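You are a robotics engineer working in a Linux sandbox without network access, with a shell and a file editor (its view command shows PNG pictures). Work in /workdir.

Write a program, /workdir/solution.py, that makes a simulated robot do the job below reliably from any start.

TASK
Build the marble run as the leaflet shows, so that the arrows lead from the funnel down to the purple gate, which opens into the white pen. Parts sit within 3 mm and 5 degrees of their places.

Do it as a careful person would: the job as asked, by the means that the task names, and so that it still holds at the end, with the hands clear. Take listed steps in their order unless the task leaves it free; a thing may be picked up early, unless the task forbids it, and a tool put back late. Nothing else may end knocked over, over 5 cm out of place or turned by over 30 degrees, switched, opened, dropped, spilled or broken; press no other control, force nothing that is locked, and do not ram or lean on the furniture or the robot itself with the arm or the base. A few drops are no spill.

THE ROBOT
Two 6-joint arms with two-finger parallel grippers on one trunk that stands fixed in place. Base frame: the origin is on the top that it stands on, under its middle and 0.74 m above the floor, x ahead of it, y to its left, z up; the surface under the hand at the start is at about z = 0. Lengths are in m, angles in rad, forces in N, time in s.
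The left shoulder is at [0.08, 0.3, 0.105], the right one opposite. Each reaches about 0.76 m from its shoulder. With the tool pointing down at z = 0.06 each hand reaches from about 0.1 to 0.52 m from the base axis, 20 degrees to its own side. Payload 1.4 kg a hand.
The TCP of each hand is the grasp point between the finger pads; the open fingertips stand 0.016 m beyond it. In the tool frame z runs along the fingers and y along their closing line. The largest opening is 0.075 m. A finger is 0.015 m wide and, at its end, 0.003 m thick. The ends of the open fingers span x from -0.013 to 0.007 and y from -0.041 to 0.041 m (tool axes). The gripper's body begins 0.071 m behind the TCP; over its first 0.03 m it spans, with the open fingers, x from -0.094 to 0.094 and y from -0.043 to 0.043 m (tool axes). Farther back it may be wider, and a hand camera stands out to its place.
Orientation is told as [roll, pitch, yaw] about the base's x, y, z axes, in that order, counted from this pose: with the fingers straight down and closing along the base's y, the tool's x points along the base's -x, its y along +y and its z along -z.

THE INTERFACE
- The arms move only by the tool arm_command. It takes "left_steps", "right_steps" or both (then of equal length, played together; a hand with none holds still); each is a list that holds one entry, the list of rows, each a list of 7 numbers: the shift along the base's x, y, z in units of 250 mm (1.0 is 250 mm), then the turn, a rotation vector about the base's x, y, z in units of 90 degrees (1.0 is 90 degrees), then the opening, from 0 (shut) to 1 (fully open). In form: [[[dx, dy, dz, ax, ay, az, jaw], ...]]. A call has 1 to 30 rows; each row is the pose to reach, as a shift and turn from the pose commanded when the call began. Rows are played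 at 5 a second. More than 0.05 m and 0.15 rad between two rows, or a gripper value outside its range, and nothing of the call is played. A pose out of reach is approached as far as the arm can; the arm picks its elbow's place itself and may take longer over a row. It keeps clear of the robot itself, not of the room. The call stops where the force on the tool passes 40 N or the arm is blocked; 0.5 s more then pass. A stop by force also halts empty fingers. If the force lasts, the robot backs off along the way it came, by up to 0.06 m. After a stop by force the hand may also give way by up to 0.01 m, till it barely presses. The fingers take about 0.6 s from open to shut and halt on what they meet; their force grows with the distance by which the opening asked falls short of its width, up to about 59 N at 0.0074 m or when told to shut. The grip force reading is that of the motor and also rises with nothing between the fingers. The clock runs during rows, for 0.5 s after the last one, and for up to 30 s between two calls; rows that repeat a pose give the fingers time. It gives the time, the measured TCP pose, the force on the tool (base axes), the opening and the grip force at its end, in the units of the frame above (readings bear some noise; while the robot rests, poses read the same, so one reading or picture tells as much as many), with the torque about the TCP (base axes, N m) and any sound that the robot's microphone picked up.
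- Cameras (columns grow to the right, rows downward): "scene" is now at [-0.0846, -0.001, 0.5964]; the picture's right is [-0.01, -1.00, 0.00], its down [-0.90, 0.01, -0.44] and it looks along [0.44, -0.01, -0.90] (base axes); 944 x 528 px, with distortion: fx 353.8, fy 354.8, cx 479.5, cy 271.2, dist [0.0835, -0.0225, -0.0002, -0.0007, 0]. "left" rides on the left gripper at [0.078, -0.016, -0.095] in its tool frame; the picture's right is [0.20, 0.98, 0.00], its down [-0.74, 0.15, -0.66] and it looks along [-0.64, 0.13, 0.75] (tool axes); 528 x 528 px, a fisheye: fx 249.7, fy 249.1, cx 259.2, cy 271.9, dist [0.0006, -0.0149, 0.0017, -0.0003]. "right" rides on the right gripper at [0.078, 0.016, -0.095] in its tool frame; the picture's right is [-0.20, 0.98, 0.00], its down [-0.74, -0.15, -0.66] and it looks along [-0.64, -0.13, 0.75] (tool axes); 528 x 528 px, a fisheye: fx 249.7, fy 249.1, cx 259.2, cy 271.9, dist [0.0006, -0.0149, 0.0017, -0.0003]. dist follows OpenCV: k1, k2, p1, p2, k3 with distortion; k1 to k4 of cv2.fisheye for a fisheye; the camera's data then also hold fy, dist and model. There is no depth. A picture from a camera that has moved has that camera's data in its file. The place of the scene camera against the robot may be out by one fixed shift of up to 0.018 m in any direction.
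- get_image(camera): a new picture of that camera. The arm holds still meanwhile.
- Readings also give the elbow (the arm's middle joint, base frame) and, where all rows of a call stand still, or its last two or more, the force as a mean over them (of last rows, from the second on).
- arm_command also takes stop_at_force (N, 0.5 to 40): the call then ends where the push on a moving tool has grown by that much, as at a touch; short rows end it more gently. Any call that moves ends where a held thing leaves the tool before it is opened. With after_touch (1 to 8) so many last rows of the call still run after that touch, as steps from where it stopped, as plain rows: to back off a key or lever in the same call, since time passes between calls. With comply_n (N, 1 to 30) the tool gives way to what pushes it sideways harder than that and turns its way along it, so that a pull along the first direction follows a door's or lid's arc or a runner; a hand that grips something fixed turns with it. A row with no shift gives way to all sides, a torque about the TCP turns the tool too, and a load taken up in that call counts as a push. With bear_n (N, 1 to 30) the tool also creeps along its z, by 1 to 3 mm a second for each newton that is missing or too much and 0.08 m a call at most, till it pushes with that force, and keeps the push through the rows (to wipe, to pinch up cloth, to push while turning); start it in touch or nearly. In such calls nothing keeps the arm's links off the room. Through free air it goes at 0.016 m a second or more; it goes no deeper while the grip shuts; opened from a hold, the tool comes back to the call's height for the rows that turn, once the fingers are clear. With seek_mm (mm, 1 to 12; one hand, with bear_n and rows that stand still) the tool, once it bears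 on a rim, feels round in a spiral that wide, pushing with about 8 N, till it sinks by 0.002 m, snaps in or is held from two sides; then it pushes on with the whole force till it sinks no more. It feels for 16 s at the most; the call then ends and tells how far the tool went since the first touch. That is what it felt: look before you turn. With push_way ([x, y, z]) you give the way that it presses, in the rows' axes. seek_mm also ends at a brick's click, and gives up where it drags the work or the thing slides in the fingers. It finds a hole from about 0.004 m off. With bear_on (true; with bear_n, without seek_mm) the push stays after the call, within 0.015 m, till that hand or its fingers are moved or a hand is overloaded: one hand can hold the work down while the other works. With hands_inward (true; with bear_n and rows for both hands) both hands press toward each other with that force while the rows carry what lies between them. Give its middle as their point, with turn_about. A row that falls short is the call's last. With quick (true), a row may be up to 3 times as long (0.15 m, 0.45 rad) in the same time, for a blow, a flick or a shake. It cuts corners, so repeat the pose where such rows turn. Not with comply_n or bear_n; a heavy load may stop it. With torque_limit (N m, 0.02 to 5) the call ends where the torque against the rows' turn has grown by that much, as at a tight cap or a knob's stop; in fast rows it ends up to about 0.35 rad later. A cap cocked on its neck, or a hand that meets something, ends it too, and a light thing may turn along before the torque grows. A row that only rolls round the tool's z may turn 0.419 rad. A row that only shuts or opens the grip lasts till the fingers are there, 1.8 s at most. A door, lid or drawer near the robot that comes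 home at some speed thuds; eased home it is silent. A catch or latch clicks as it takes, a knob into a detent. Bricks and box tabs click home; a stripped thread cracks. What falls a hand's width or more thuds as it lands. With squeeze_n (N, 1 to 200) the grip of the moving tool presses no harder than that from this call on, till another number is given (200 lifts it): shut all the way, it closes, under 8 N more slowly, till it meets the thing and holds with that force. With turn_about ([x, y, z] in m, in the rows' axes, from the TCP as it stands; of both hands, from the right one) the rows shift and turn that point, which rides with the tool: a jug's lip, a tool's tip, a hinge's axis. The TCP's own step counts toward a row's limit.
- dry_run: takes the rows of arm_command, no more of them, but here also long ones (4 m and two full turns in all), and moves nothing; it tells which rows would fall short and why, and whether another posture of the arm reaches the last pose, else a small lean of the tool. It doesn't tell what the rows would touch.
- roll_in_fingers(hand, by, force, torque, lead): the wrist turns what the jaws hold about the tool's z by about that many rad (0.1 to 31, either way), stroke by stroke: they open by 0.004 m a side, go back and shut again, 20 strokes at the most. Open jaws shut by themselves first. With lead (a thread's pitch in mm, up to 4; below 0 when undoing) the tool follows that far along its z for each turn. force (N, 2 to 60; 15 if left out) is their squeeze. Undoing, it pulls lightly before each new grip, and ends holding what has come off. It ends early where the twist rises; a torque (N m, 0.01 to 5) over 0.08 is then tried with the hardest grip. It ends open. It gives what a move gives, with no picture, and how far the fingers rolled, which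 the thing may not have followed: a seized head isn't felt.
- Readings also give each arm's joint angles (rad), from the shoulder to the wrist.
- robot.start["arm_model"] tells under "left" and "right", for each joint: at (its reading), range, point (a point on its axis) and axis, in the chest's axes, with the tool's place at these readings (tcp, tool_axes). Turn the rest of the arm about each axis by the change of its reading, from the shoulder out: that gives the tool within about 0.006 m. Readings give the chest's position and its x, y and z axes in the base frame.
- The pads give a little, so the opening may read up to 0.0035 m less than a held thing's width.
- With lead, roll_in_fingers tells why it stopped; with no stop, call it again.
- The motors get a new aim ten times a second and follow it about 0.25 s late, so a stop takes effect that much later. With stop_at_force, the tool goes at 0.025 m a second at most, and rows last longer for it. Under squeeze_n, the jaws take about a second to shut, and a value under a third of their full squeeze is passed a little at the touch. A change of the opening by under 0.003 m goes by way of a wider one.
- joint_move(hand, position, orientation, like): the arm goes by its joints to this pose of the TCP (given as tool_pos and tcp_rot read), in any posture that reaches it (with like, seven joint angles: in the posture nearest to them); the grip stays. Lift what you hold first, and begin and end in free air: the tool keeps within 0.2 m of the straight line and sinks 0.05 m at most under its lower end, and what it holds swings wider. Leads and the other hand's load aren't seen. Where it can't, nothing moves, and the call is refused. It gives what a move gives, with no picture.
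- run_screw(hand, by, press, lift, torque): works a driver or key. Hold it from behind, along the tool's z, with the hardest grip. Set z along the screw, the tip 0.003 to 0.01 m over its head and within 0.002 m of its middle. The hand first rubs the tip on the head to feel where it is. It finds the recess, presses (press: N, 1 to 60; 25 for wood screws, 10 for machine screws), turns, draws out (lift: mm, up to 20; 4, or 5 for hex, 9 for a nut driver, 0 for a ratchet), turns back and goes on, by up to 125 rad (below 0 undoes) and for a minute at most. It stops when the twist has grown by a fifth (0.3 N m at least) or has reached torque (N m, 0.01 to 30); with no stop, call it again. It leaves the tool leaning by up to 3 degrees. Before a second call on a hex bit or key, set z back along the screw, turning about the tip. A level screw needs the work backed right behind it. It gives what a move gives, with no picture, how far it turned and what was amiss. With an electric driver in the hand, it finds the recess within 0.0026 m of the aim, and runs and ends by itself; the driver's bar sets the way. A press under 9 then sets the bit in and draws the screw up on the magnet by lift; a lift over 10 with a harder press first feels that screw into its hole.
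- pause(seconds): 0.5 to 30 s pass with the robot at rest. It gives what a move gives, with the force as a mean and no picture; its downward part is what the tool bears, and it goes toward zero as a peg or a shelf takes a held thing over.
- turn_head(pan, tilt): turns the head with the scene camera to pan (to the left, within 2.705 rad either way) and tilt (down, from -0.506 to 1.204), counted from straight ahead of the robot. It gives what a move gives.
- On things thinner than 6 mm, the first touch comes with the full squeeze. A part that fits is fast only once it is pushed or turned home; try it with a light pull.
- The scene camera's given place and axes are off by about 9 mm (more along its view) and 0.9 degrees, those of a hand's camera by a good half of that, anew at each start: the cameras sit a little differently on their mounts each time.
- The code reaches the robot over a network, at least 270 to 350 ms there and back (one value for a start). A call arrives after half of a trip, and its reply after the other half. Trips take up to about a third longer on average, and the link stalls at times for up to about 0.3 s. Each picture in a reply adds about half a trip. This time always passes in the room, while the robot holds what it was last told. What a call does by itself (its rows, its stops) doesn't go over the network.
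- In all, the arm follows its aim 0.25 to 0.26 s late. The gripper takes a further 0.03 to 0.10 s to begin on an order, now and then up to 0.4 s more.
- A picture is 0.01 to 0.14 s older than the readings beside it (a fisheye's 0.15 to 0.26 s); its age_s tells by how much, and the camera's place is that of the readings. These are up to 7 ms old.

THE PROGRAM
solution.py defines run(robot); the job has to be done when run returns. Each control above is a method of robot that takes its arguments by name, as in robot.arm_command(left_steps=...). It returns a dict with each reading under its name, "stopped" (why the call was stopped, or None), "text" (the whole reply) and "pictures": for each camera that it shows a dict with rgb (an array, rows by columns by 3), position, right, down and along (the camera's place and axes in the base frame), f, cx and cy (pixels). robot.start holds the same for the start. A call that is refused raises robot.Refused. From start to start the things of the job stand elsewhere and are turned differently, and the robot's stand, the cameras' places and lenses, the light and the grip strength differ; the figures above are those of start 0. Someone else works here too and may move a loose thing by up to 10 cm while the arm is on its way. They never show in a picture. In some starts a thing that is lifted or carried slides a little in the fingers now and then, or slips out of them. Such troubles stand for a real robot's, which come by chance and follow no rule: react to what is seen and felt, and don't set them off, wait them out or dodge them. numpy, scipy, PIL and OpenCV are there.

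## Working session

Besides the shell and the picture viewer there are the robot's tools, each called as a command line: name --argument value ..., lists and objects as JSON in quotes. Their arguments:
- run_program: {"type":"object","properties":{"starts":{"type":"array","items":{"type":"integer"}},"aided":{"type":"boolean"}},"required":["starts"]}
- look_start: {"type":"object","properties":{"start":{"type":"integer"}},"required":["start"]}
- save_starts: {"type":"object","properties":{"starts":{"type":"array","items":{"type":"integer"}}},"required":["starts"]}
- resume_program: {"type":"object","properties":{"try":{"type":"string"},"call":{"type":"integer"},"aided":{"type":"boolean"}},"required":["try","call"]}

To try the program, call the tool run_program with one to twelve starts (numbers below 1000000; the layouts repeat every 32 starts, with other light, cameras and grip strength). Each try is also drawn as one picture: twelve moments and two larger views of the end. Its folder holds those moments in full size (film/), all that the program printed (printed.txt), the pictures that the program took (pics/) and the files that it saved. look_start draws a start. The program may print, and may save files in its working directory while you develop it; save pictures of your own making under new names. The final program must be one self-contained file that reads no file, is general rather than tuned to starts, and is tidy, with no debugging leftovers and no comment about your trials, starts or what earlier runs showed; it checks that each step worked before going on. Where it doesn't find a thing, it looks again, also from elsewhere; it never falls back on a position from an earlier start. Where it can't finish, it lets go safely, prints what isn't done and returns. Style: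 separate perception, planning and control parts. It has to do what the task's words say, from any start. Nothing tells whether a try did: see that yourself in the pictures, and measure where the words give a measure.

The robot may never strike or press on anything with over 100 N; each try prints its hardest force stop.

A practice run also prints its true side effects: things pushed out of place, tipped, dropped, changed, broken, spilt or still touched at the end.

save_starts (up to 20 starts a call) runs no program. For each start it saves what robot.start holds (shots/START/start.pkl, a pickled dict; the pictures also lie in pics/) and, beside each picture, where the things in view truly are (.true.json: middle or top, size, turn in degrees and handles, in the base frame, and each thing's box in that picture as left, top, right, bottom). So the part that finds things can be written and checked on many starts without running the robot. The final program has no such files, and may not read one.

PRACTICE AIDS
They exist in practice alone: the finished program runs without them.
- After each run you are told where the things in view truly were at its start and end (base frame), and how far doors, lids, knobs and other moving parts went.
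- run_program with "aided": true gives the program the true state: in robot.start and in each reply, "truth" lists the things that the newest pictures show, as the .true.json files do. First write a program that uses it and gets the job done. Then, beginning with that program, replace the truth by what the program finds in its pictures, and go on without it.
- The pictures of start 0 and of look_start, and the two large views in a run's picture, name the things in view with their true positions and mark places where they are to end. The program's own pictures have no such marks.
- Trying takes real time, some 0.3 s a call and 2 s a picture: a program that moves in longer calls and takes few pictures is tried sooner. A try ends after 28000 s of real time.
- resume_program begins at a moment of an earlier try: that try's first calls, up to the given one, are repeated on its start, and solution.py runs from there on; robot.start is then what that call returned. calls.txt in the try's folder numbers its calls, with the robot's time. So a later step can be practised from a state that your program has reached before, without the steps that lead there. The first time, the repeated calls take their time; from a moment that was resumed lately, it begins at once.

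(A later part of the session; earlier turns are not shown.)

```bash
cd /workdir/dev; cat src/25_arm.py src/28_room.py src/30_picture.py
```

```text
# ======================================================================================
# Models: the arms
# ======================================================================================
# The hand's axes have z up the wrist, y along the closing line and x away from the camera.
# Joints are counted from the pose with the upper arm upright and the fingers down.

ARM_FOOT = {hand: np.array([0.06, 0.3 * SIDE[hand], 0.105]) for hand in HANDS}
LINKS = ((2, (0.02, 0, 0)), (1, (0, 0, 0.264)), (1, (0.245, 0, 0.06)), (1, (0, 0, -0.074)),
         (0, (0, 0, 0)), (2, (-0.044, 0, -0.1663)))  # axis of the joint, then the link beyond it
JOINT_LOW = np.array([-2.58, -1.535, -1.536, -3.106, -1.535, -2.059])
JOINT_HIGH = np.array([2.58, 2.059, 1.483, -0.036, 1.535, 2.059])
STIFFNESS = np.array([80.0, 80.0, 80.0, 10.0, 10.0, 10.0])       # N m per rad
FRICTION_LAG = np.array([4.5, 10.0, 11.0, 8.0, 7.5, 7.5]) * 1e-3  # a joint stops this short of its aim
BACKLASH = np.array([2.2, 0.4, 0.3, 0.2, 0.75, 0.9]) * 1e-3
PARKED = np.array([0.0, -0.5, -0.35, -0.25, 0.0, 0.0])


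def tool_pose(readings, hand):
    return frame(Rotation.from_euler("xyz", readings[hand + "_tcp_rot"]).as_matrix(), readings[hand + "_tool_pos"])


def link_poses(joints):
    """Poses (..., 7, 4, 4) of the six joints and the hand, from the arm's foot."""
    turn, place = np.broadcast_to(np.eye(3), joints.shape[:-1] + (3, 3)), np.zeros(joints.shape[:-1] + (3,))
    poses = []
    for (axis, link), angle in zip(LINKS, np.moveaxis(joints, -1, 0)):
        turn = turn @ axis_turn(axis, angle)
        poses.append(frame(turn, place))
        place = place + turn @ link
    return np.stack(poses + [frame(turn, place)], -3)


def solve_joints(pose):
    """The joints that give hand poses, from the arm's foot; nan where these are out of reach."""
    (_, (offset, _, _)), (_, (_, _, upper)), (_, (run, _, rise)), (_, (_, _, drop)), _, (_, tool) = LINKS
    wrist = pose[..., :3, 3] - pose[..., :3, :3] @ tool
    swing = np.arctan2(wrist[..., 1], wrist[..., 0])
    turn = axis_turn(2, -swing) @ pose[..., :3, :3]
    pitch = np.arctan2(turn[..., 0, 2], turn[..., 2, 2])
    out = np.hypot(wrist[..., 0], wrist[..., 1]) - offset - drop * np.sin(pitch)
    up = wrist[..., 2] - drop * np.cos(pitch)
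    fore = np.hypot(run, rise)
    with np.errstate(invalid="ignore"):
        bend = np.arccos((out * out + up * up - upper * upper - fore * fore) / (2 * upper * fore))
    shoulder = np.arctan2(out, up) - np.arctan2(fore * np.sin(bend), upper + fore * np.cos(bend))
    elbow = bend - np.arctan2(run, rise)
    return np.stack([swing, shoulder, elbow, pitch - shoulder - elbow, -np.arcsin(np.clip(turn[..., 1, 2], -1, 1)),
                     np.arctan2(turn[..., 1, 0], turn[..., 1, 1])], -1)


def joint_twists(poses):
    """Twists (6 x 6; the origin's velocity, then the turn) that the joints give to the hand."""
    axes = np.array([pose[:3, axis] for pose, (axis, _) in zip(poses, LINKS)])
    return np.r_[np.cross(poses[:6, :3, 3], axes).T, axes.T]


def finger_shape(side):
    knee = [(27.4, 0, 13.8), (27.4, 2.5, 13.8), (-6.8, 0, 13.8), (-6.8, 7.1, 13.8)]
    tip = [(x, y, -13.8) for x in (-6.3, 5.8) for y in (0, 2.5)]
    root = [(31.1, 0, 20), (44.2, 0, 56), (44.2, 14, 56)] + [(-6.8, y, z) for y in (0, 22.5) for z in (51.4, 56)]
    return Shape([], [("black", MM * np.array(knee + end) * [1, side, 1]) for end in (tip, root)])


FINGERS = {side: finger_shape(side) for side in (1, -1)}
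GRIPPER_BODY = Shape(lathe("black", [(90, 32), (200, 32)], 44), [box("black", (-12, 80), (-62, 62), (50, 92))])

# Balls (x, y, z, radius; mm) that cover a finger, from its inner face, and the rest of the hand.
FINGER_BALLS = MM * np.array([(-4, 2, -13, 3), (4, 2, -13, 3), (-3, 3, -2, 4), (10, 3, -2, 4), (-2, 4, 14, 5),
                              (22, 3, 14, 5), (0, 8, 32, 8), (28, 6, 32, 7), (4, 11, 53, 12), (33, 10, 53, 11)])
HAND_BALLS = MM * np.array([(x, y, 88, 21) for x in (8, 42, 76) for y in (-28, 0, 28)]
                           + [(44, 0, 125, 36), (44, 0, 166, 40), (-5, 0, 135, 18), (-45, 0, 120, 20)])
CAMERA_BALL = MM * np.array([0, 0, -12, 25])  # in the camera's axes
NOMINAL_CAMERA_BALL = MM * np.array([-86, 0, 104, 40])  # in the hand's, wide enough for either side
ARM_BALLS = ((3, (0, 0, 0), 0.042), (2, (0.17, 0, 0.055), 0.04), (2, (0.09, 0, 0.045), 0.055),
             (2, (0, 0, 0), 0.06), (1, (0, 0, 0.18), 0.05))  # joint, place in its axes, radius
UPPER_ARM_RADIUS = 0.04


def finger_balls(opening):
    return np.concatenate([(FINGER_BALLS + [0, opening / 2, 0, 0]) * [1, side, 1, 1] for side in (1, -1)])


# What stands on the table of the robot itself, as blocks in the base frame: feet and camera mast.
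ROBOT_BLOCKS = ([block for y in (-300, 300) for block in ((60, y, 36, 100, 0, 0, 8), (60, y, 0, 0, 58, 0, 145))]
                + [(5, 0, 0, 0, 52, 0, 50), (-10, 0, 15, 0, 30, 0, 250), (-45, 0, 45, 0, 40, 250, 700)])


# ======================================================================================
# Models: the room that things take
# ======================================================================================

class Room:
    """Rounded blocks, in groups that each have a pose."""
    HORIZON = 60 * MM  # wider gaps are not told apart

    def __init__(self, groups=()):
        self.groups = []
        for blocks, pose in groups:
            self.add(blocks, pose)

    def add(self, blocks, pose=np.eye(4)):
        blocks = MM * np.array(blocks, float)
        x, y, half_x, half_y, radius, z0, z1 = blocks.T
        low = (x - half_x - radius).min(), (y - half_y - radius).min(), z0.min()
        high = (x + half_x + radius).max(), (y + half_y + radius).max(), z1.max()
        corners = carry(pose, np.array(list(itertools.product(*zip(low, high)))))
        self.groups.append((blocks, inverse(pose), corners.min(0), corners.max(0)))

    def gaps(self, centres, radii=0.0):
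        """The gap between each ball (..., 3) and the nearest block; negative where they overlap."""
        points, radii = centres.reshape(-1, 3), np.broadcast_to(radii, centres.shape[:-1]).ravel()
        gaps = np.full(len(points), self.HORIZON)
        reach = radii + self.HORIZON
        for blocks, view, low, high in self.groups:
            near = np.flatnonzero((points[:, 1] + reach > low[1]) & (points[:, 1] - reach < high[1]))
            near = near[((points[near] + reach[near, None] > low) & (points[near] - reach[near, None] < high)).all(1)]
            x, y, z = carry(view, points[near]).T
            for middle_x, middle_y, half_x, half_y, radius, z0, z1 in blocks if len(near) else ():
                out_x, out_y = np.abs(x - middle_x) - half_x, np.abs(y - middle_y) - half_y
                level = outside(out_x, out_y) - radius
                gaps[near] = np.minimum(gaps[near], outside(level, np.maximum(z0 - z, z - z1)) - radii[near])
        return gaps.reshape(centres.shape[:-1])

    def holds(self, kind, pose):
        """Whether a thing at that pose would lie well inside what is here already."""
        return self.gaps(carry(pose, kind.shape.points[::5])).min() < -6 * MM


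def outside(first, second):
    """Signed distance from a corner, given the signed distances from its two faces."""
    return np.hypot(np.maximum(first, 0), np.maximum(second, 0)) + np.minimum(np.maximum(first, second), 0)


# ======================================================================================
# Perception: pictures
# ======================================================================================

# Hue in degrees (rising, then falling flank) and saturation (rising, then falling flank).
COLOUR_RANGE = {
    "red": (-20, -10, 10, 14, 0.25, 0.40, 2.0, 3.0),
    "orange": (10, 14, 25, 28, 0.52, 0.64, 2.0, 3.0),
    "brown": (8, 13, 26, 30, 0.16, 0.27, 0.66, 0.76),
    "tan": (25, 29, 38, 41, 0.22, 0.33, 0.80, 1.10),
    "yellow": (35, 39, 50, 58, 0.42, 0.58, 2.0, 3.0),
    "green": (80, 100, 150, 170, 0.18, 0.32, 2.0, 3.0),
    "blue": (195, 210, 240, 249, 0.18, 0.32, 2.0, 3.0),
    "purple": (243, 252, 285, 300, 0.18, 0.32, 2.0, 3.0),
}
ANY_EDGE = 0.15  # the worth of a nearby edge whose colours do not suit, as under glare
FISHEYE_RIM = 1.05
GAMMA = 2.2


def likeness(colour, rgb):
    """How well white-balanced values (the table is 1) match a named colour, from 0 to 1."""
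    hsv = cv2.cvtColor(np.ascontiguousarray(rgb, np.float32).reshape(-1, 1, 3), cv2.COLOR_RGB2HSV)
    hue, saturation, value = np.moveaxis(hsv.reshape(rgb.shape), -1, 0)
    if colour in COLOUR_RANGE:
        h0, h1, h2, h3, s0, s1, s2, s3 = COLOUR_RANGE[colour]
        hue = (hue + 40) % 360 - 40
        return (ramp(hue, h0, h1) * ramp(hue, h3, h2) * ramp(saturation, s0, s1) * ramp(saturation, s3, s2)
                * ramp(value, 0.04, 0.10))
    if colour == "black":
        return ramp(value, 0.75, 0.55) * ramp(saturation * value, 0.22, 0.12)
    return ramp(saturation, 0.42, 0.26) * ramp(value, 0.25, 0.45)


class Picture:
    """A picture with its lens; pose is the camera's pose as reported."""

    def __init__(self, data):
        self.rgb = data["rgb"].astype(np.float32)
        self.light = None
        self.height, self.width = self.rgb.shape[:2]
        self.focal = np.array([data["f"], data["fy"]])
        self.centre = np.array([data["cx"], data["cy"]])
        self.dist = np.asarray(data["dist"], float)
        self.fisheye = data["model"] == "fisheye"
        axes = np.column_stack([data["right"], data["down"], data["along"]])
        self.pose = frame(Rotation.from_matrix(axes).as_matrix(), data["position"])
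        self._maps = {}

    def balance(self, white):
        self.rgb = self.rgb / np.float32(white)
        self.light = self.rgb ** GAMMA

    def project(self, points):
        """Pixels of points given in the camera's axes."""
        x, y, z = np.moveaxis(points, -1, 0)
        if self.fisheye:
            rho = np.hypot(x, y) + 1e-12
            theta = np.arctan2(rho, z)
            scale = theta * np.polyval(np.r_[self.dist[::-1], 1], theta * theta) / rho
            x, y = x * scale, y * scale
        else:
            k1, k2, p1, p2, k3 = self.dist
            x, y = x / np.maximum(z, 1e-3), y / np.maximum(z, 1e-3)
            r2 = np.minimum(x * x + y * y, 3.2)
            scale = 1 + r2 * (k1 + r2 * (k2 + r2 * k3))
            x, y = (x * scale + 2 * p1 * x * y + p2 * (r2 + 2 * x * x),
                    y * scale + 2 * p2 * x * y + p1 * (r2 + 2 * y * y))
        return np.stack([x, y], -1) * self.focal + self.centre

    def slopes(self, points):
        """Derivatives (n x 2 x 3) of the pixels by the points."""
        steps = 1e-6 * np.eye(3)
        return np.swapaxes(self.project(points[:, None] + steps) - self.project(points)[:, None], 1, 2) / 1e-6

    def shows(self, points, margin=3):
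        pixels = self.project(points)
        inside = (pixels > margin).all(-1) & (pixels < np.array([self.width, self.height]) - 1 - margin).all(-1)
        rim = FISHEYE_RIM - margin / self.focal[0] if self.fisheye else 1.1
        return inside & (points[..., 2] > np.cos(rim) * length(points))

    def sample(self, pixels, layer=None):
        """The picture, or a layer of its size, at pixels (any shape, then 2)."""
        layer = self.rgb if layer is None else layer
        flat = pixels.reshape(-1, 2).astype(np.float32)
        rows = np.pad(flat, ((0, -len(flat) % 1024 or 1024), (0, 0))).reshape(-1, 1024, 2)
        values = cv2.remap(layer, rows, None, cv2.INTER_LINEAR, borderMode=cv2.BORDER_REPLICATE)
        return values.reshape(-1, *layer.shape[2:])[:len(flat)].reshape(pixels.shape[:-1] + layer.shape[2:])

    def colour_map(self, colour):
        if colour not in self._maps:
            self._maps[colour] = likeness(colour, cv2.GaussianBlur(self.rgb, (0, 0), 0.7)).astype(np.float32)
        return self._maps[colour]


def table_grey(values):
    """The table's colour, from values (n x 3) of which most show the table."""
    top = values.max(1)
    values = values[(top - values.min(1) <= 0.25 * top) & (top >= 0.45 * np.percentile(top, 90))]
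    if len(values) < 20:
        return None
    low, high = np.percentile(values.sum(1), [40, 90])
    return np.median(values[(values.sum(1) >= low) & (values.sum(1) <= high)], 0)


def cast(bodies, rays):
    """Distance, colour and body index of what the rays of a camera meet first.

    bodies: (shape, pose in the camera's axes).
    """
    depth, colour, owner = np.full(len(rays), np.inf), np.zeros(len(rays), int), np.full(len(rays), -1)
    for index, (shape, pose) in enumerate(bodies):
        middle = pose[:3, :3] @ shape.middle + pose[:3, 3]
        along = rays @ middle
        near = np.flatnonzero((middle @ middle - along ** 2 < shape.reach ** 2) & (along > -shape.reach))
        if len(near):
            distance, met = shape.cast(inverse(pose)[:3, 3], rays[near] @ pose[:3, :3])
            first = distance < depth[near]
            depth[near[first]], colour[near[first]], owner[near[first]] = distance[first], met[first], index
    return depth, colour, owner


@dataclass
class Outline:
    """Points on the colour borders that a set of bodies should show."""
    body: np.ndarray      # index of the body
    point: np.ndarray     # in that body's axes
    normal: np.ndarray    # in the picture, from the inner to the outer colour
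    inner: np.ndarray
    outer: np.ndarray

    def __getitem__(self, keep):
        return Outline(*(column[keep] for column in vars(self).values()))

    def __len__(self):
        return len(self.body)

    def seen_from(self, poses):
        """The points in the camera's axes, for the bodies' poses in those axes."""
        poses = np.asarray(poses)[self.body]
        return np.einsum("nij,nj->ni", poses[:, :3, :3], self.point) + poses[:, :3, 3]


def outline(picture, bodies, wanted, spacing=3.0):
    """The visible colour borders of the wanted bodies, a point about every spacing pixels."""
    found = [(np.zeros(0, int), np.zeros((0, 3)), np.zeros((0, 3)), np.zeros((0, 3)))]
    for index in wanted:
        shape, pose = bodies[index]
        eye = inverse(pose)[:3, 3]
        points, tangents = shape.edges(eye)
        share = np.minimum(1, EDGE_SPACING * picture.focal[0] / length(points - eye) / spacing)
        keep = np.diff(np.floor(np.cumsum(share)), prepend=0) > 0
        found.append((np.full(keep.sum(), index), points[keep], carry(pose, points[keep]),
                      tangents[keep] @ pose[:3, :3].T))
    body, point, spot, tangent = (np.concatenate(column) for column in zip(*found))
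    keep = picture.shows(spot) & (length(np.cross(unit(spot), tangent)) > 0.2)
    keep[keep] = cast(bodies, unit(spot[keep]))[0] > length(spot[keep]) - 0.3 * MM
    body, point, spot, tangent = body[keep], point[keep], spot[keep], tangent[keep]
    across = unit(np.cross(spot, tangent))
    sides = np.concatenate([unit(unit(spot) + sign * 4e-4 * across) for sign in (-1, 1)])
    depth, colour, owner = (column.reshape(2, -1) for column in cast(bodies, sides))
    own = np.where(owner == body, np.abs(depth - length(spot)), np.inf)
    inner = np.where(own.max(0) < 3 * MM, colour.argmax(0), own.argmin(0))
    rows = np.arange(len(body))
    slopes = picture.slopes(spot)
    along = unit(np.einsum("nij,nj->ni", slopes, tangent))
    normal = np.c_[-along[:, 1], along[:, 0]]
    normal *= (np.sign(np.einsum("ni,nij,nj->n", normal, slopes, across)) * (1 - 2 * inner))[:, None]
    result = Outline(body, point, normal, colour[inner, rows], colour[1 - inner, rows])
    return result[(own.min(0) < 6 * MM) & (result.inner != result.outer)]


def border_match(inner, outer, inside, outside):
    """How well the values on the two sides of a border suit the colours expected there."""
    brighter = (outside.sum(-1) - inside.sum(-1)) / (outside.sum(-1) + inside.sum(-1) + 0.05)
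    if inner == "hole":
        return likeness(outer, outside) * ramp(brighter, 0.04, 0.16)
    if inner == "black":
        return likeness(inner, inside) * ramp(brighter, 0.05, 0.25)
    if inner in ("white", "cream") and outer in COLOUR_RANGE:
        return likeness(inner, inside) * likeness(outer, outside)
    if inner in ("white", "cream"):
        return likeness(inner, inside)
    own = likeness(inner, inside)
    return own * ramp(own - likeness(inner, outside), 0.1, 0.7)


def border_matches(borders, inside, outside):
    """border_match for each border point; the values' first axis runs over these points."""
    match = np.zeros(inside.shape[:-1])
    for inner, outer in set(zip(borders.inner, borders.outer)):
        rows = (borders.inner == inner) & (borders.outer == outer)
        match[rows] = border_match(COLOURS[inner], COLOURS[outer], inside[rows], outside[rows])
    return match


def find_edges(picture, borders, pixels, spans):
    """Looks along each normal, spans pixels either way; gives the edge's offset and quality."""
    widest = int(np.ceil(spans.max()))
    steps = np.arange(-widest - 3, widest + 4)
    light = picture.sample(pixels[:, None] + steps[:, None] * borders.normal[:, None], picture.light)
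    profile, grey = light ** (1 / GAMMA), light.mean(-1, keepdims=True)
    tones = np.concatenate([0.6 * grey, light - grey], -1)
    change = length(tones[:, 2:] - tones[:, :-2])[:, 1:-1]
    before, here, after = change[:, :-2], change[:, 1:-1], change[:, 2:]
    contrast = here / GAMMA / (0.02 + grey[:, 1:-5, 0] + grey[:, 5:-1, 0])
    away = steps[3:-3] / spans[:, None]
    match = np.maximum(border_matches(borders, profile[:, 1:-5], profile[:, 5:-1]), ANY_EDGE * (spans[:, None] < 4))
    quality = match * ramp(contrast, 0.008, 0.04) * ((here >= before) & (here > after) & (np.abs(away) <= 1))
    rows, best = np.arange(len(pixels)), (quality * np.sqrt(contrast) * np.exp(-0.5 * away ** 2)).argmax(1)
    before, here, after = before[rows, best], here[rows, best], after[rows, best]
    fine = 0.5 * (after - before) / np.maximum(2 * here - before - after, 1e-6)
    return best - widest + np.clip(fine, -0.5, 0.5), quality[rows, best]
```

```bash
cd /workdir/dev; cat src/33_search.py src/36_world.py
```

```text
# ======================================================================================
# Perception: searching a picture for things
# ======================================================================================

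CELL = 4 * MM


class Overhead:
    """A picture laid over a rectangle of the table; view is the base frame in the camera's axes."""

    def __init__(self, picture, view, x_range, y_range):
        self.picture, self.view = picture, view
        self.xs, self.ys = np.arange(*x_range, CELL), np.arange(*y_range, CELL)
        self._pixels = {}

    def sample(self, layer, height):
        """A layer of the picture at a height over the table; 0 where that is out of view."""
        level = round(height / CELL)
        if level not in self._pixels:
            grid = np.stack(np.broadcast_arrays(self.xs[:, None], self.ys, level * CELL), -1)
            points = grid @ self.view[:3, :3].T + self.view[:3, 3]
            self._pixels[level] = self.picture.project(points), self.picture.shows(points)
        pixels, shown = self._pixels[level]
        return self.picture.sample(pixels, layer) * shown

    def peaks(self, score, least):
        """Cells of the local maxima, the best first."""
        score = cv2.GaussianBlur(score, (0, 0), 1.0)
        cells = np.argwhere((score >= cv2.dilate(score, np.ones((9, 9)))) & (score > least))
        return cells[np.argsort(-score[tuple(cells.T)])]


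def slid(layer, shift):
    """The layer as read at a shift (x, y; m) from each cell."""
    matrix = np.float32([[1, 0, -shift[1] / CELL], [0, 1, -shift[0] / CELL]])
    return cv2.warpAffine(layer, matrix, layer.shape[::-1])


def colour_seeds(overhead, kind, rest, turns):
    """Poses at which the kind's probes fall on its colours, the best first."""
    probes = {colour: carry(rest, MM * np.array(points, float)) for colour, points in kind.probes.items()}
    layers = {(colour, z): overhead.sample(overhead.picture.colour_map(colour), z)
              for colour, points in probes.items() for z in set(points[:, 2])}
    best = np.zeros((len(overhead.xs), len(overhead.ys)), np.float32)
    best_turn = np.zeros(best.shape)
    for turn in turns:
        fills = [sum(slid(layers[colour, point[2]], point) for point in points @ axis_turn(2, turn).T) / len(points)
                 for colour, points in probes.items()]
        fill = np.prod(fills, 0) ** (1 / len(fills))
        best_turn[fill > best] = turn
        best = np.maximum(best, fill)
    return [upright(overhead.xs[i], overhead.ys[j], 0, best_turn[i, j]) @ rest for i, j in overhead.peaks(best, 0.4)]


def rim_seeds(overhead, radius, height):
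    """Poses at which a bright, colourless ring lies at that height, the best first."""
    picture = overhead.picture
    bright = overhead.sample(np.log(picture.rgb.min(-1) + 0.05), height)
    pale = overhead.sample(picture.colour_map("cream"), height)
    score = np.zeros_like(bright)
    for way in np.array(circle(1, 0) + [point @ axis_turn(2, np.pi / 8) for point in circle(1, 0)]):
        rim, inside, outside = (slid(bright, (radius + extra) * way) for extra in (0, -8 * MM, 8 * MM))
        score += slid(pale, radius * way) * (ramp(rim - inside, -0.02, 0.1) + ramp(rim - outside, -0.02, 0.1)) / 32
    return [upright(overhead.xs[i], overhead.ys[j]) for i, j in overhead.peaks(score, 0.35)]


def polish(picture, view, kind, pose, others):
    """Slides a pose over the table to where the outline suits best; gives its score and the pose."""
    score = 0.0
    for step, count in ((3 * MM, 4), (1 * MM, 2)):
        body = kind.shape, view @ pose
        borders = outline(picture, [body] + others, [0])
        if len(borders) < max(10, 0.4 * len(outline(picture, [body], [0]))):
            return 0.0, pose
        borders = borders[~np.isin(borders.inner, INK)]
        shifts = step * np.arange(-count, count + 1)
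        turns = [0] if kind.round and lean_of(pose) < 0.1 else step / 0.08 * np.arange(-1, 2)
        x, y, turn = np.array(list(itertools.product(shifts, shifts, turns))).T
        trials = frame(axis_turn(2, turn) @ pose[:3, :3], pose[:3, 3] + np.c_[x, y, 0 * x])
        pixels = picture.project(np.swapaxes(carry(view @ trials, borders.point), 0, 1))
        side = max(1.3, 1.8 * MM * picture.focal[0] / length(body[1][:3, 3])) * borders.normal[:, None]
        inside, outside = picture.sample(pixels - side), picture.sample(pixels + side)
        contrast = ramp(length(inside - outside) / (length(inside + outside) + 0.05), 0.005, 0.05)
        scores = (border_matches(borders, inside, outside) * contrast).mean(0)
        score, pose = scores.max(), trials[scores.argmax()]
    return score, pose


def table_edges(picture, view):
    """The y at which the grey table ends on the right and on the left, as far as is seen."""
    overhead = Overhead(picture, view, (0.0, 0.7), (-1.1, 1.1))
    red, green, blue = (overhead.sample(np.ascontiguousarray(picture.rgb[..., k]), 0) for k in range(3))
    top = np.max([red, green, blue], 0)
    tint = (top - np.min([red, green, blue], 0)) / (top + 1e-3)
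    grey = ((tint < 0.07) & (top > 0.45)).sum(0) / np.maximum((top > 0.45).sum(0), 20)
    edges = []
    for side in (-1, 1):
        beyond = np.flatnonzero(overhead.ys * side > 0.33)[::side]
        edges.append(overhead.ys[beyond[np.cumsum(grey[beyond] - 0.35).argmax()]])
    return tuple(edges)


def heading_scores(picture, kind, pose, others):
    """For each of the kind's headings, the area (mm^2) of the picture that agrees with it."""
    spacing = 1.25
    middle = carry(pose, np.array([[0, 0, 0.02]]))[0]
    across = np.linalg.svd(middle[None])[2][1:]
    grid = MM * np.array(list(itertools.product(np.arange(-34, 34, spacing), repeat=2)))
    points = middle + grid @ across
    points = points[picture.shows(points) & (cast(others, unit(points))[0] > length(middle))]
    own = np.array([np.isin(cast([(kind.shape, pose @ upright(0, 0, 0, turn))], unit(points))[1],
                            [COLOUR[kind.colour], COLOUR["hole"]]) for turn in kind.headings])
    if own.all(0).sum() < 50:
        return np.zeros(len(own))
    light = picture.sample(picture.project(points), picture.light)
    chroma = light - light.mean(1, keepdims=True)
    usual = np.median(chroma[own.all(0)], 0)
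    return own @ (np.clip(chroma @ usual / (usual @ usual + 1e-9), 0, 1.2) - 0.5) * spacing ** 2


# ======================================================================================
# Perception: one Kalman filter over the arms' errors, the cameras' mounts and the things
# ======================================================================================

TABLE_X = (-0.03, 0.72)


def spread(shift, turn):
    """Six standard deviations, from mm and degrees (one number or three each)."""
    return np.r_[np.ones(3) * shift * MM, np.ones(3) * turn * DEG]


class Belief:
    """A Gaussian belief over blocks of six numbers."""

    def __init__(self):
        self.mean, self.cov = np.zeros(0), np.zeros((0, 0))

    def add(self, sigma):
        block = slice(len(self.mean), len(self.mean) + 6)
        self.mean, self.cov = np.pad(self.mean, (0, 6)), np.pad(self.cov, (0, 6))
        self.blur(block, sigma)
        return block

    def blur(self, block, sigma, axes=np.eye(3)):
        root = np.kron(np.eye(2), axes) * sigma
        self.cov[block, block] += root @ root.T

    def tie(self, block, rows):
        """Lets a new block's error follow the others: by rows times theirs."""
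        mix = np.eye(len(self.mean))
        mix[block] += rows
        self.cov = mix @ self.cov @ mix.T

    def fade(self, block, keep, sigma):
        """Keeps only a share of what is known of a block whose spread, unobserved, is sigma."""
        self.mean[block] *= keep
        self.cov[block] *= keep
        self.cov[:, block] *= keep
        self.blur(block, sigma * np.sqrt(1 - keep ** 2))


class Node:
    """An estimated pose: an anchor in the parent's axes (or the base frame), and a step from it."""

    def __init__(self, belief, parent, anchor, sigma):
        self.belief, self.parent, self.anchor = belief, parent, anchor
        self.block = belief.add(sigma)

    def attach(self, parent, anchor, sigma):
        self.parent, self.anchor = parent, anchor
        self.belief.fade(self.block, 0.0, sigma)

    def blur(self, sigma, axes=np.eye(3)):
        """Adds doubt along the parent's axes, or along other axes given in those."""
        self.belief.blur(self.block, sigma, axes)

    @property
    def doubt(self):
        return np.sqrt(np.abs(np.diag(self.belief.cov)[self.block]))

    @property
    def local(self):
        return stepped(self.anchor, self.belief.mean[self.block])

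    @property
    def pose(self):
        return self.parent.pose @ self.local if self.parent else self.local

    def twists(self):
        """How the pose moves (the origin's velocity, then the turn) with each number of the belief."""
        twists = self.parent.twists() if self.parent else np.zeros((6, len(self.belief.mean)))
        axes = self.parent.pose[:3, :3] if self.parent else np.eye(3)
        twists[:, self.block] = np.block([[axes, np.cross(self.pose[:3, 3], axes.T).T], [0 * axes, axes]])
        return twists


class Thing(Node):
    """A thing on the table (no parent), in a hand or seated on the board."""
    ON_TABLE = spread((8, 8, 0), (0, 0, 4))

    def __init__(self, belief, kind, pose, camera):
        super().__init__(belief, None, pose, self.ON_TABLE)
        self.kind = kind
        self.heading_known = not kind.headings
        twists, ray = camera.twists(), pose[:3, 3] - camera.pose[:3, 3]
        moves = twists[:3] + np.cross(twists[3:].T, pose[:3, 3]).T
        belief.tie(self.block, np.r_[moves - np.outer(ray / ray[2], moves[2]), UP[:, None] * twists[3:]])


class Hand:
    """Where a hand truly is for its joint readings."""
    DRIFT = np.array([2.0, 3.0, 3.0, 3.0, 3.0, 2.0]) * 1e-3  # joint errors that change with posture

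    def __init__(self, belief, name, read_pose, camera_pose):
        self.belief, self.name = belief, name
        self.foot = Node(belief, None, frame(place=ARM_FOOT[name]), spread((8, 4, 4), (0.5, 1.0, 0.1)))
        self.offset = belief.add(np.array([0.7, 0.8, 1.0, 2.2, 2.0, 2.5]) * DEG)
        self.drift = belief.add(self.DRIFT)
        self.camera = Node(belief, self, inverse(read_pose) @ camera_pose, spread(4, 0.25))
        self.joints, self.slack, self.width = self.read_joints(read_pose), np.zeros(6), FULL_OPENING

    def read_joints(self, read_pose):
        return solve_joints(shifted(read_pose, -ARM_FOOT[self.name]))

    def read_pose(self, joints):
        return shifted(link_poses(joints)[..., -1, :, :], ARM_FOOT[self.name])

    def moved_to(self, read_pose):
        change = self.read_joints(read_pose) - self.joints
        if np.isfinite(change).all():
            self.joints = self.joints + change
            self.slack = np.clip(self.slack - change, -BACKLASH, BACKLASH)
            self.belief.fade(self.drift, np.exp(-0.01 - length(change) / 1.5), self.DRIFT)

    @property
    def error(self):
        return self.belief.mean[self.offset] + self.belief.mean[self.drift] + self.slack

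    def links(self, joints):
        """True poses of the joints and the hand at some readings."""
        return self.foot.pose @ link_poses(joints + self.error)

    def solve(self, poses):
        """The readings at which the hand truly has these poses."""
        return solve_joints(inverse(self.foot.pose) @ poses) - self.error

    @property
    def pose(self):
        return self.links(self.joints)[-1]

    def twists(self):
        twists = self.foot.twists()
        twists[:, self.offset] = twists[:, self.drift] = joint_twists(self.links(self.joints))
        return twists

    def gripper(self):
        """Shapes and poses of the two fingers, then of the body."""
        pose = self.pose
        return [(FINGERS[side], pose @ upright(0, side * self.width / 2)) for side in (1, -1)] + [(GRIPPER_BODY, pose)]

    def balls(self, joints, opening, load=None):
        """Balls (..., n, 4) that cover the arm, then the hand, its fingers and its load."""
        links = self.links(joints)
        own = [HAND_BALLS, [np.r_[carry(self.camera.local, CAMERA_BALL[None, :3])[0], CAMERA_BALL[3]]], finger_balls(opening)]
        if load:
            skin = load.kind.shape.points
            own.append(np.pad(carry(load.local, skin[::len(skin) // 45]), ((0, 0), (0, 1))))
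        own = np.concatenate(own)
        centres = np.concatenate([carry(links[..., joint, :, :], np.array([place])) for joint, place, _ in ARM_BALLS]
                                 + [carry(links[..., -1, :, :], own[:, :3])], -2)
        radii = np.r_[[radius for _, _, radius in ARM_BALLS], own[:, 3]]
        return np.concatenate([centres, np.broadcast_to(radii[:, None], centres.shape[:-1] + (1,))], -1)

    def screens(self, camera):
        """Balls that may hide things from a camera; its own gripper is drawn exactly and so left out."""
        balls, links = self.balls(self.joints, self.width), self.links(self.joints)
        upper_arm = np.linspace(self.foot.pose[:3, 3] - 0.05 * UP, links[2, :3, 3], 10)
        return np.r_[np.c_[upper_arm, np.full(10, 0.05)], balls[:len(ARM_BALLS)] if camera is self.camera else balls]


@dataclass
class Sight:
    """A picture after it has been fitted."""
    picture: Picture
    camera: Node
    shown: dict = field(default_factory=dict)    # thing: number of outline points in view
    support: dict = field(default_factory=dict)  # thing: share of them that lie on an edge

    def confirms(self, thing):
        return self.shown.get(thing, 0) >= 12 and self.support[thing] >= 0.5

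    def denies(self, thing):
        return self.shown.get(thing, 0) >= 25 and self.support[thing] < 0.35


class World:
    """All that is known of the robot and the table."""
    EDGE_SIGMA = 0.6      # pixels
    EDGES_PER_BODY = 25   # neighbouring edge points err alike, so more than these add nothing
    HEADING_MARGIN = 22   # mm^2

    def __init__(self, start):
        self.belief = Belief()
        self.hands = {name: Hand(self.belief, name, tool_pose(start, name), Picture(start["pictures"][name]).pose)
                      for name in HANDS}
        self.head = Node(self.belief, None, np.eye(4), spread(8, 0.2))
        self.cameras = {name: hand.camera for name, hand in self.hands.items()}
        self.cameras["scene"] = Node(self.belief, self.head, np.eye(4), spread(5, 0.5))
        self.whites = {}
        self.things = []
        self.table_y = (-0.35, 0.35)

    def all_of(self, kind):
        return [thing for thing in self.things if thing.kind is kind]

    @property
    def board(self):
        return self.all_of(BOARD)[0]

    def bodies(self, camera, but=None):
        """Shapes and poses, in a camera's axes, of the things and then of the camera's own gripper."""
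        bodies = [(thing.kind.shape, thing.pose) for thing in self.things if thing is not but]
        bodies += camera.parent.gripper() if isinstance(camera.parent, Hand) else []
        view = inverse(camera.pose)
        return [(shape, view @ pose) for shape, pose in bodies]

    def screened(self, camera, points):
        """Whether an arm stands between a camera and points given in its axes."""
        balls = np.concatenate([hand.screens(camera) for hand in self.hands.values()])
        centres = carry(inverse(camera.pose), balls[:, :3])
        along = unit(points) @ centres.T
        return ((length(centres) ** 2 - along ** 2 < (balls[:, 3] + 5 * MM) ** 2)
                & (along > balls[:, 3]) & (along < length(points)[:, None])).any(1)

    def take_in(self, name, data):
        """Starts a sight from a camera's new picture."""
        picture, camera = Picture(data), self.cameras[name]
        if name in self.hands:
            self.hands[name].moved_to(picture.pose @ inverse(camera.anchor))
        else:
            self.head.anchor = picture.pose
            self.head.blur(spread(0.7, 0.07))
        table = np.array(list(itertools.product(np.arange(0, 0.7, 0.015), np.arange(*self.table_y, 0.015), [0])))
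        points = carry(inverse(camera.pose), table)
        points = points[picture.shows(points)]
        points = points[cast(self.bodies(camera), unit(points))[0] > length(points)]
        white = table_grey(picture.sample(picture.project(points))) if len(points) >= 20 else None
        if white is not None:
            self.whites[name] = white
        picture.balance(self.whites.get(name, np.full(3, 150.0)))
        return Sight(picture, camera)

    def fit(self, sight):
        """Corrects the belief so that the outlines of things and fingers lie on the picture's edges."""
        picture, camera, belief = sight.picture, sight.camera, self.belief
        movers = self.things + [camera.parent] * 2 * isinstance(camera.parent, Hand)
        wanted = [i for i, mover in enumerate(movers) if getattr(mover, "kind", None) not in (LEAFLET, DISH)]
        values, vectors = np.linalg.eigh(belief.cov)
        root = (vectors * np.sqrt(np.abs(values)))[:, values > 1e-14]
        camera_twists = camera.twists()
        twists = np.array([(mover.twists() - camera_twists) @ root for mover in movers])
        prior, step = belief.mean.copy(), self._first_guess(sight, twists)
        for shrink in 0.6 ** np.arange(8):
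            belief.mean = prior + root @ step
            bodies = self.bodies(camera)
            borders = outline(picture, bodies, wanted)
            points = borders.seen_from([pose for _, pose in bodies])
            unsure = np.array([not getattr(mover, "heading_known", True) for mover in movers])
            keep = ~self.screened(camera, points) & ~(unsure[borders.body] & np.isin(borders.inner, INK))
            borders, points = borders[keep], points[keep]
            if not len(borders):
                belief.mean = prior
                return sight
            pull = np.einsum("ni,nij->nj", borders.normal, picture.slopes(points)) @ camera.pose[:3, :3].T
            rows = np.einsum("ni,nij->nj", np.c_[pull, np.cross(carry(camera.pose, points), pull)], twists[borders.body])
            spans = np.maximum(3, shrink * np.clip(3 + 2.5 * length(rows), 6, 24))
            offsets, quality = find_edges(picture, borders, picture.project(points), spans)
            counts = np.bincount(borders.body, minlength=len(movers))
            trust = (quality * np.minimum(1, self.EDGES_PER_BODY / counts[borders.body])
                     * np.where(borders.inner == COLOUR["brown"], 0.15, 1) / (self.EDGE_SIGMA * spans / 3) ** 2)
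            offsets = offsets + rows @ step
            for width in (1.0, 0.7, 0.5, 0.4, 0.33):
                weights = trust / (1 + ((offsets - rows @ step) / (width * spans)) ** 2) ** 2
                certainty = np.eye(len(step)) + rows.T @ (rows * weights[:, None])
                step = np.linalg.solve(certainty, rows.T @ (weights * offsets))
            if spans.max() <= 3:
                break
        belief.mean, belief.cov = prior + root @ step, root @ np.linalg.solve(certainty, root.T)
        on_edge = ramp(quality, 0, 2 * ANY_EDGE) * (np.abs(offsets - rows @ step) < 1.5)
        plain = ~np.isin(borders.inner, INK)
        for index, thing in enumerate(self.things):
            own = (borders.body == index) & plain
            sight.shown[thing], sight.support[thing] = own.sum(), on_edge[own].sum() / max(own.sum(), 1)
        return sight

    def _first_guess(self, sight, twists):
        """Where the camera may be far off, a step of the belief that puts the things on their colours."""
        picture, pose = sight.picture, sight.camera.pose
        standing = [i for i, thing in enumerate(self.things) if thing.kind.probes and thing.parent is None]
        if not standing:
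            return np.zeros(twists.shape[2])
        common = twists[standing].mean(0)
        hand = self.bodies(sight.camera)[len(self.things):]
        probes, doubt = [], 0.0
        for thing in (self.things[i] for i in standing if self.things[i].kind is not LEAFLET):
            for colour, points in thing.kind.probes.items():
                points = carry(thing.pose, MM * np.array(points, float))
                seen = carry(inverse(pose), points)
                points = points[picture.shows(seen, 20) & np.isinf(cast(hand, unit(seen))[0])]
                if len(points):
                    moves = common[:3] + np.cross(common[3:].T, points[:, None]).swapaxes(1, 2)
                    probes.append((colour, points, moves))
                    doubt = max(doubt, np.sqrt((moves[0] ** 2).sum()) * picture.focal[0] / length(points[0] - pose[:3, 3]))
        if doubt < 10:
            return np.zeros(twists.shape[2])
        basis = np.linalg.svd(common, full_matrices=False)[2]
        random, middle, width = np.random.default_rng(0), np.zeros(6), 1.2 * np.eye(6)
        for softness in (9, 6, 4, 3, 2):
            trials = middle + random.normal(size=(500, 6)) @ width
            score = -0.3 * (trials ** 2).sum(1)
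            for colour, points, moves in probes:
                moved = carry(inverse(pose), points + np.einsum("nij,tj->tni", moves @ basis.T, trials))
                layer = cv2.GaussianBlur(picture.colour_map(colour), (0, 0), softness)
                score += picture.sample(picture.project(moved), layer).sum(1)
            best = trials[np.argsort(-score)[:40]]
            middle, width = best.mean(0), 1.3 * np.linalg.cholesky(np.cov(best.T) + 1e-4 * np.eye(6)).T
        return middle @ basis

    def search(self, sight, kind, x_range, y_range, but=None):
        """Poses of things of a kind that the picture shows and that are not known yet, the best first."""
        picture, view = sight.picture, inverse(sight.camera.pose)
        margin = kind.shape.reach + 20 * MM
        overhead = Overhead(picture, view, *((low - margin, high + margin) for low, high in (x_range, y_range)))
        seeds = (colour_seeds(overhead, kind, np.eye(4), kind.search_turns) if kind.probes
                 else rim_seeds(overhead, 27.5 * MM, 42 * MM))
        seeds = [seed for seed in seeds if x_range[0] < seed[0, 3] < x_range[1] and y_range[0] < seed[1, 3] < y_range[1]]
        if kind is LEAFLET:
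            return seeds[:1]
        taken = Room([(thing.kind.blocks, thing.pose) for thing in self.things if thing is not but])
        others, found = self.bodies(sight.camera, but), []
        seeds = itertools.islice((seed for seed in seeds if not taken.holds(kind, seed)), 16)
        trials = [polish(picture, view, kind, seed, others) for seed in seeds]
        for score, pose in sorted(trials, key=lambda trial: -trial[0]):
            if score > 0.45 and not taken.holds(kind, pose):
                found.append(pose)
                taken.add(kind.blocks, pose)
        return found

    def missing(self):
        return EXPECTED - Counter(thing.kind for thing in self.things)

    def complete(self, sight):
        """Adds those of the missing things that the picture clearly shows."""
        known = len(self.things)
        for kind, count in self.missing().items():
            for pose in self.search(sight, kind, TABLE_X, self.table_y)[:count]:
                self.things.append(Thing(self.belief, kind, pose, sight.camera))
        if len(self.things) > known:
            self.fit(sight)
            self.things[known:] = [thing for thing in self.things[known:]
                                   if thing.kind in (LEAFLET, DISH) or sight.support.get(thing, 0) >= 0.55]

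    def judge_heading(self, sight, thing):
        """Turns a chute or the gate to the heading that suits the picture best, and notes if that is sure."""
        kind, camera = thing.kind, sight.camera
        scores = heading_scores(sight.picture, kind, inverse(camera.pose) @ thing.pose, self.bodies(camera, thing))
        turns = wrap(np.array(kind.headings))
        best = scores.argmax()
        margin = scores[best] - scores[np.abs(wrap(turns - turns[best])) > 35 * DEG].max()
        sure = margin > self.HEADING_MARGIN and sight.picture.fisheye
        if (sure or not thing.heading_known) and scores[best] > scores[0] + 1:
            thing.anchor = frame(thing.anchor[:3, :3] @ axis_turn(2, turns[best]), thing.anchor[:3, 3])
            thing.blur(spread(0, (0, 0, 6)))
        thing.heading_known |= sure
        return margin
```

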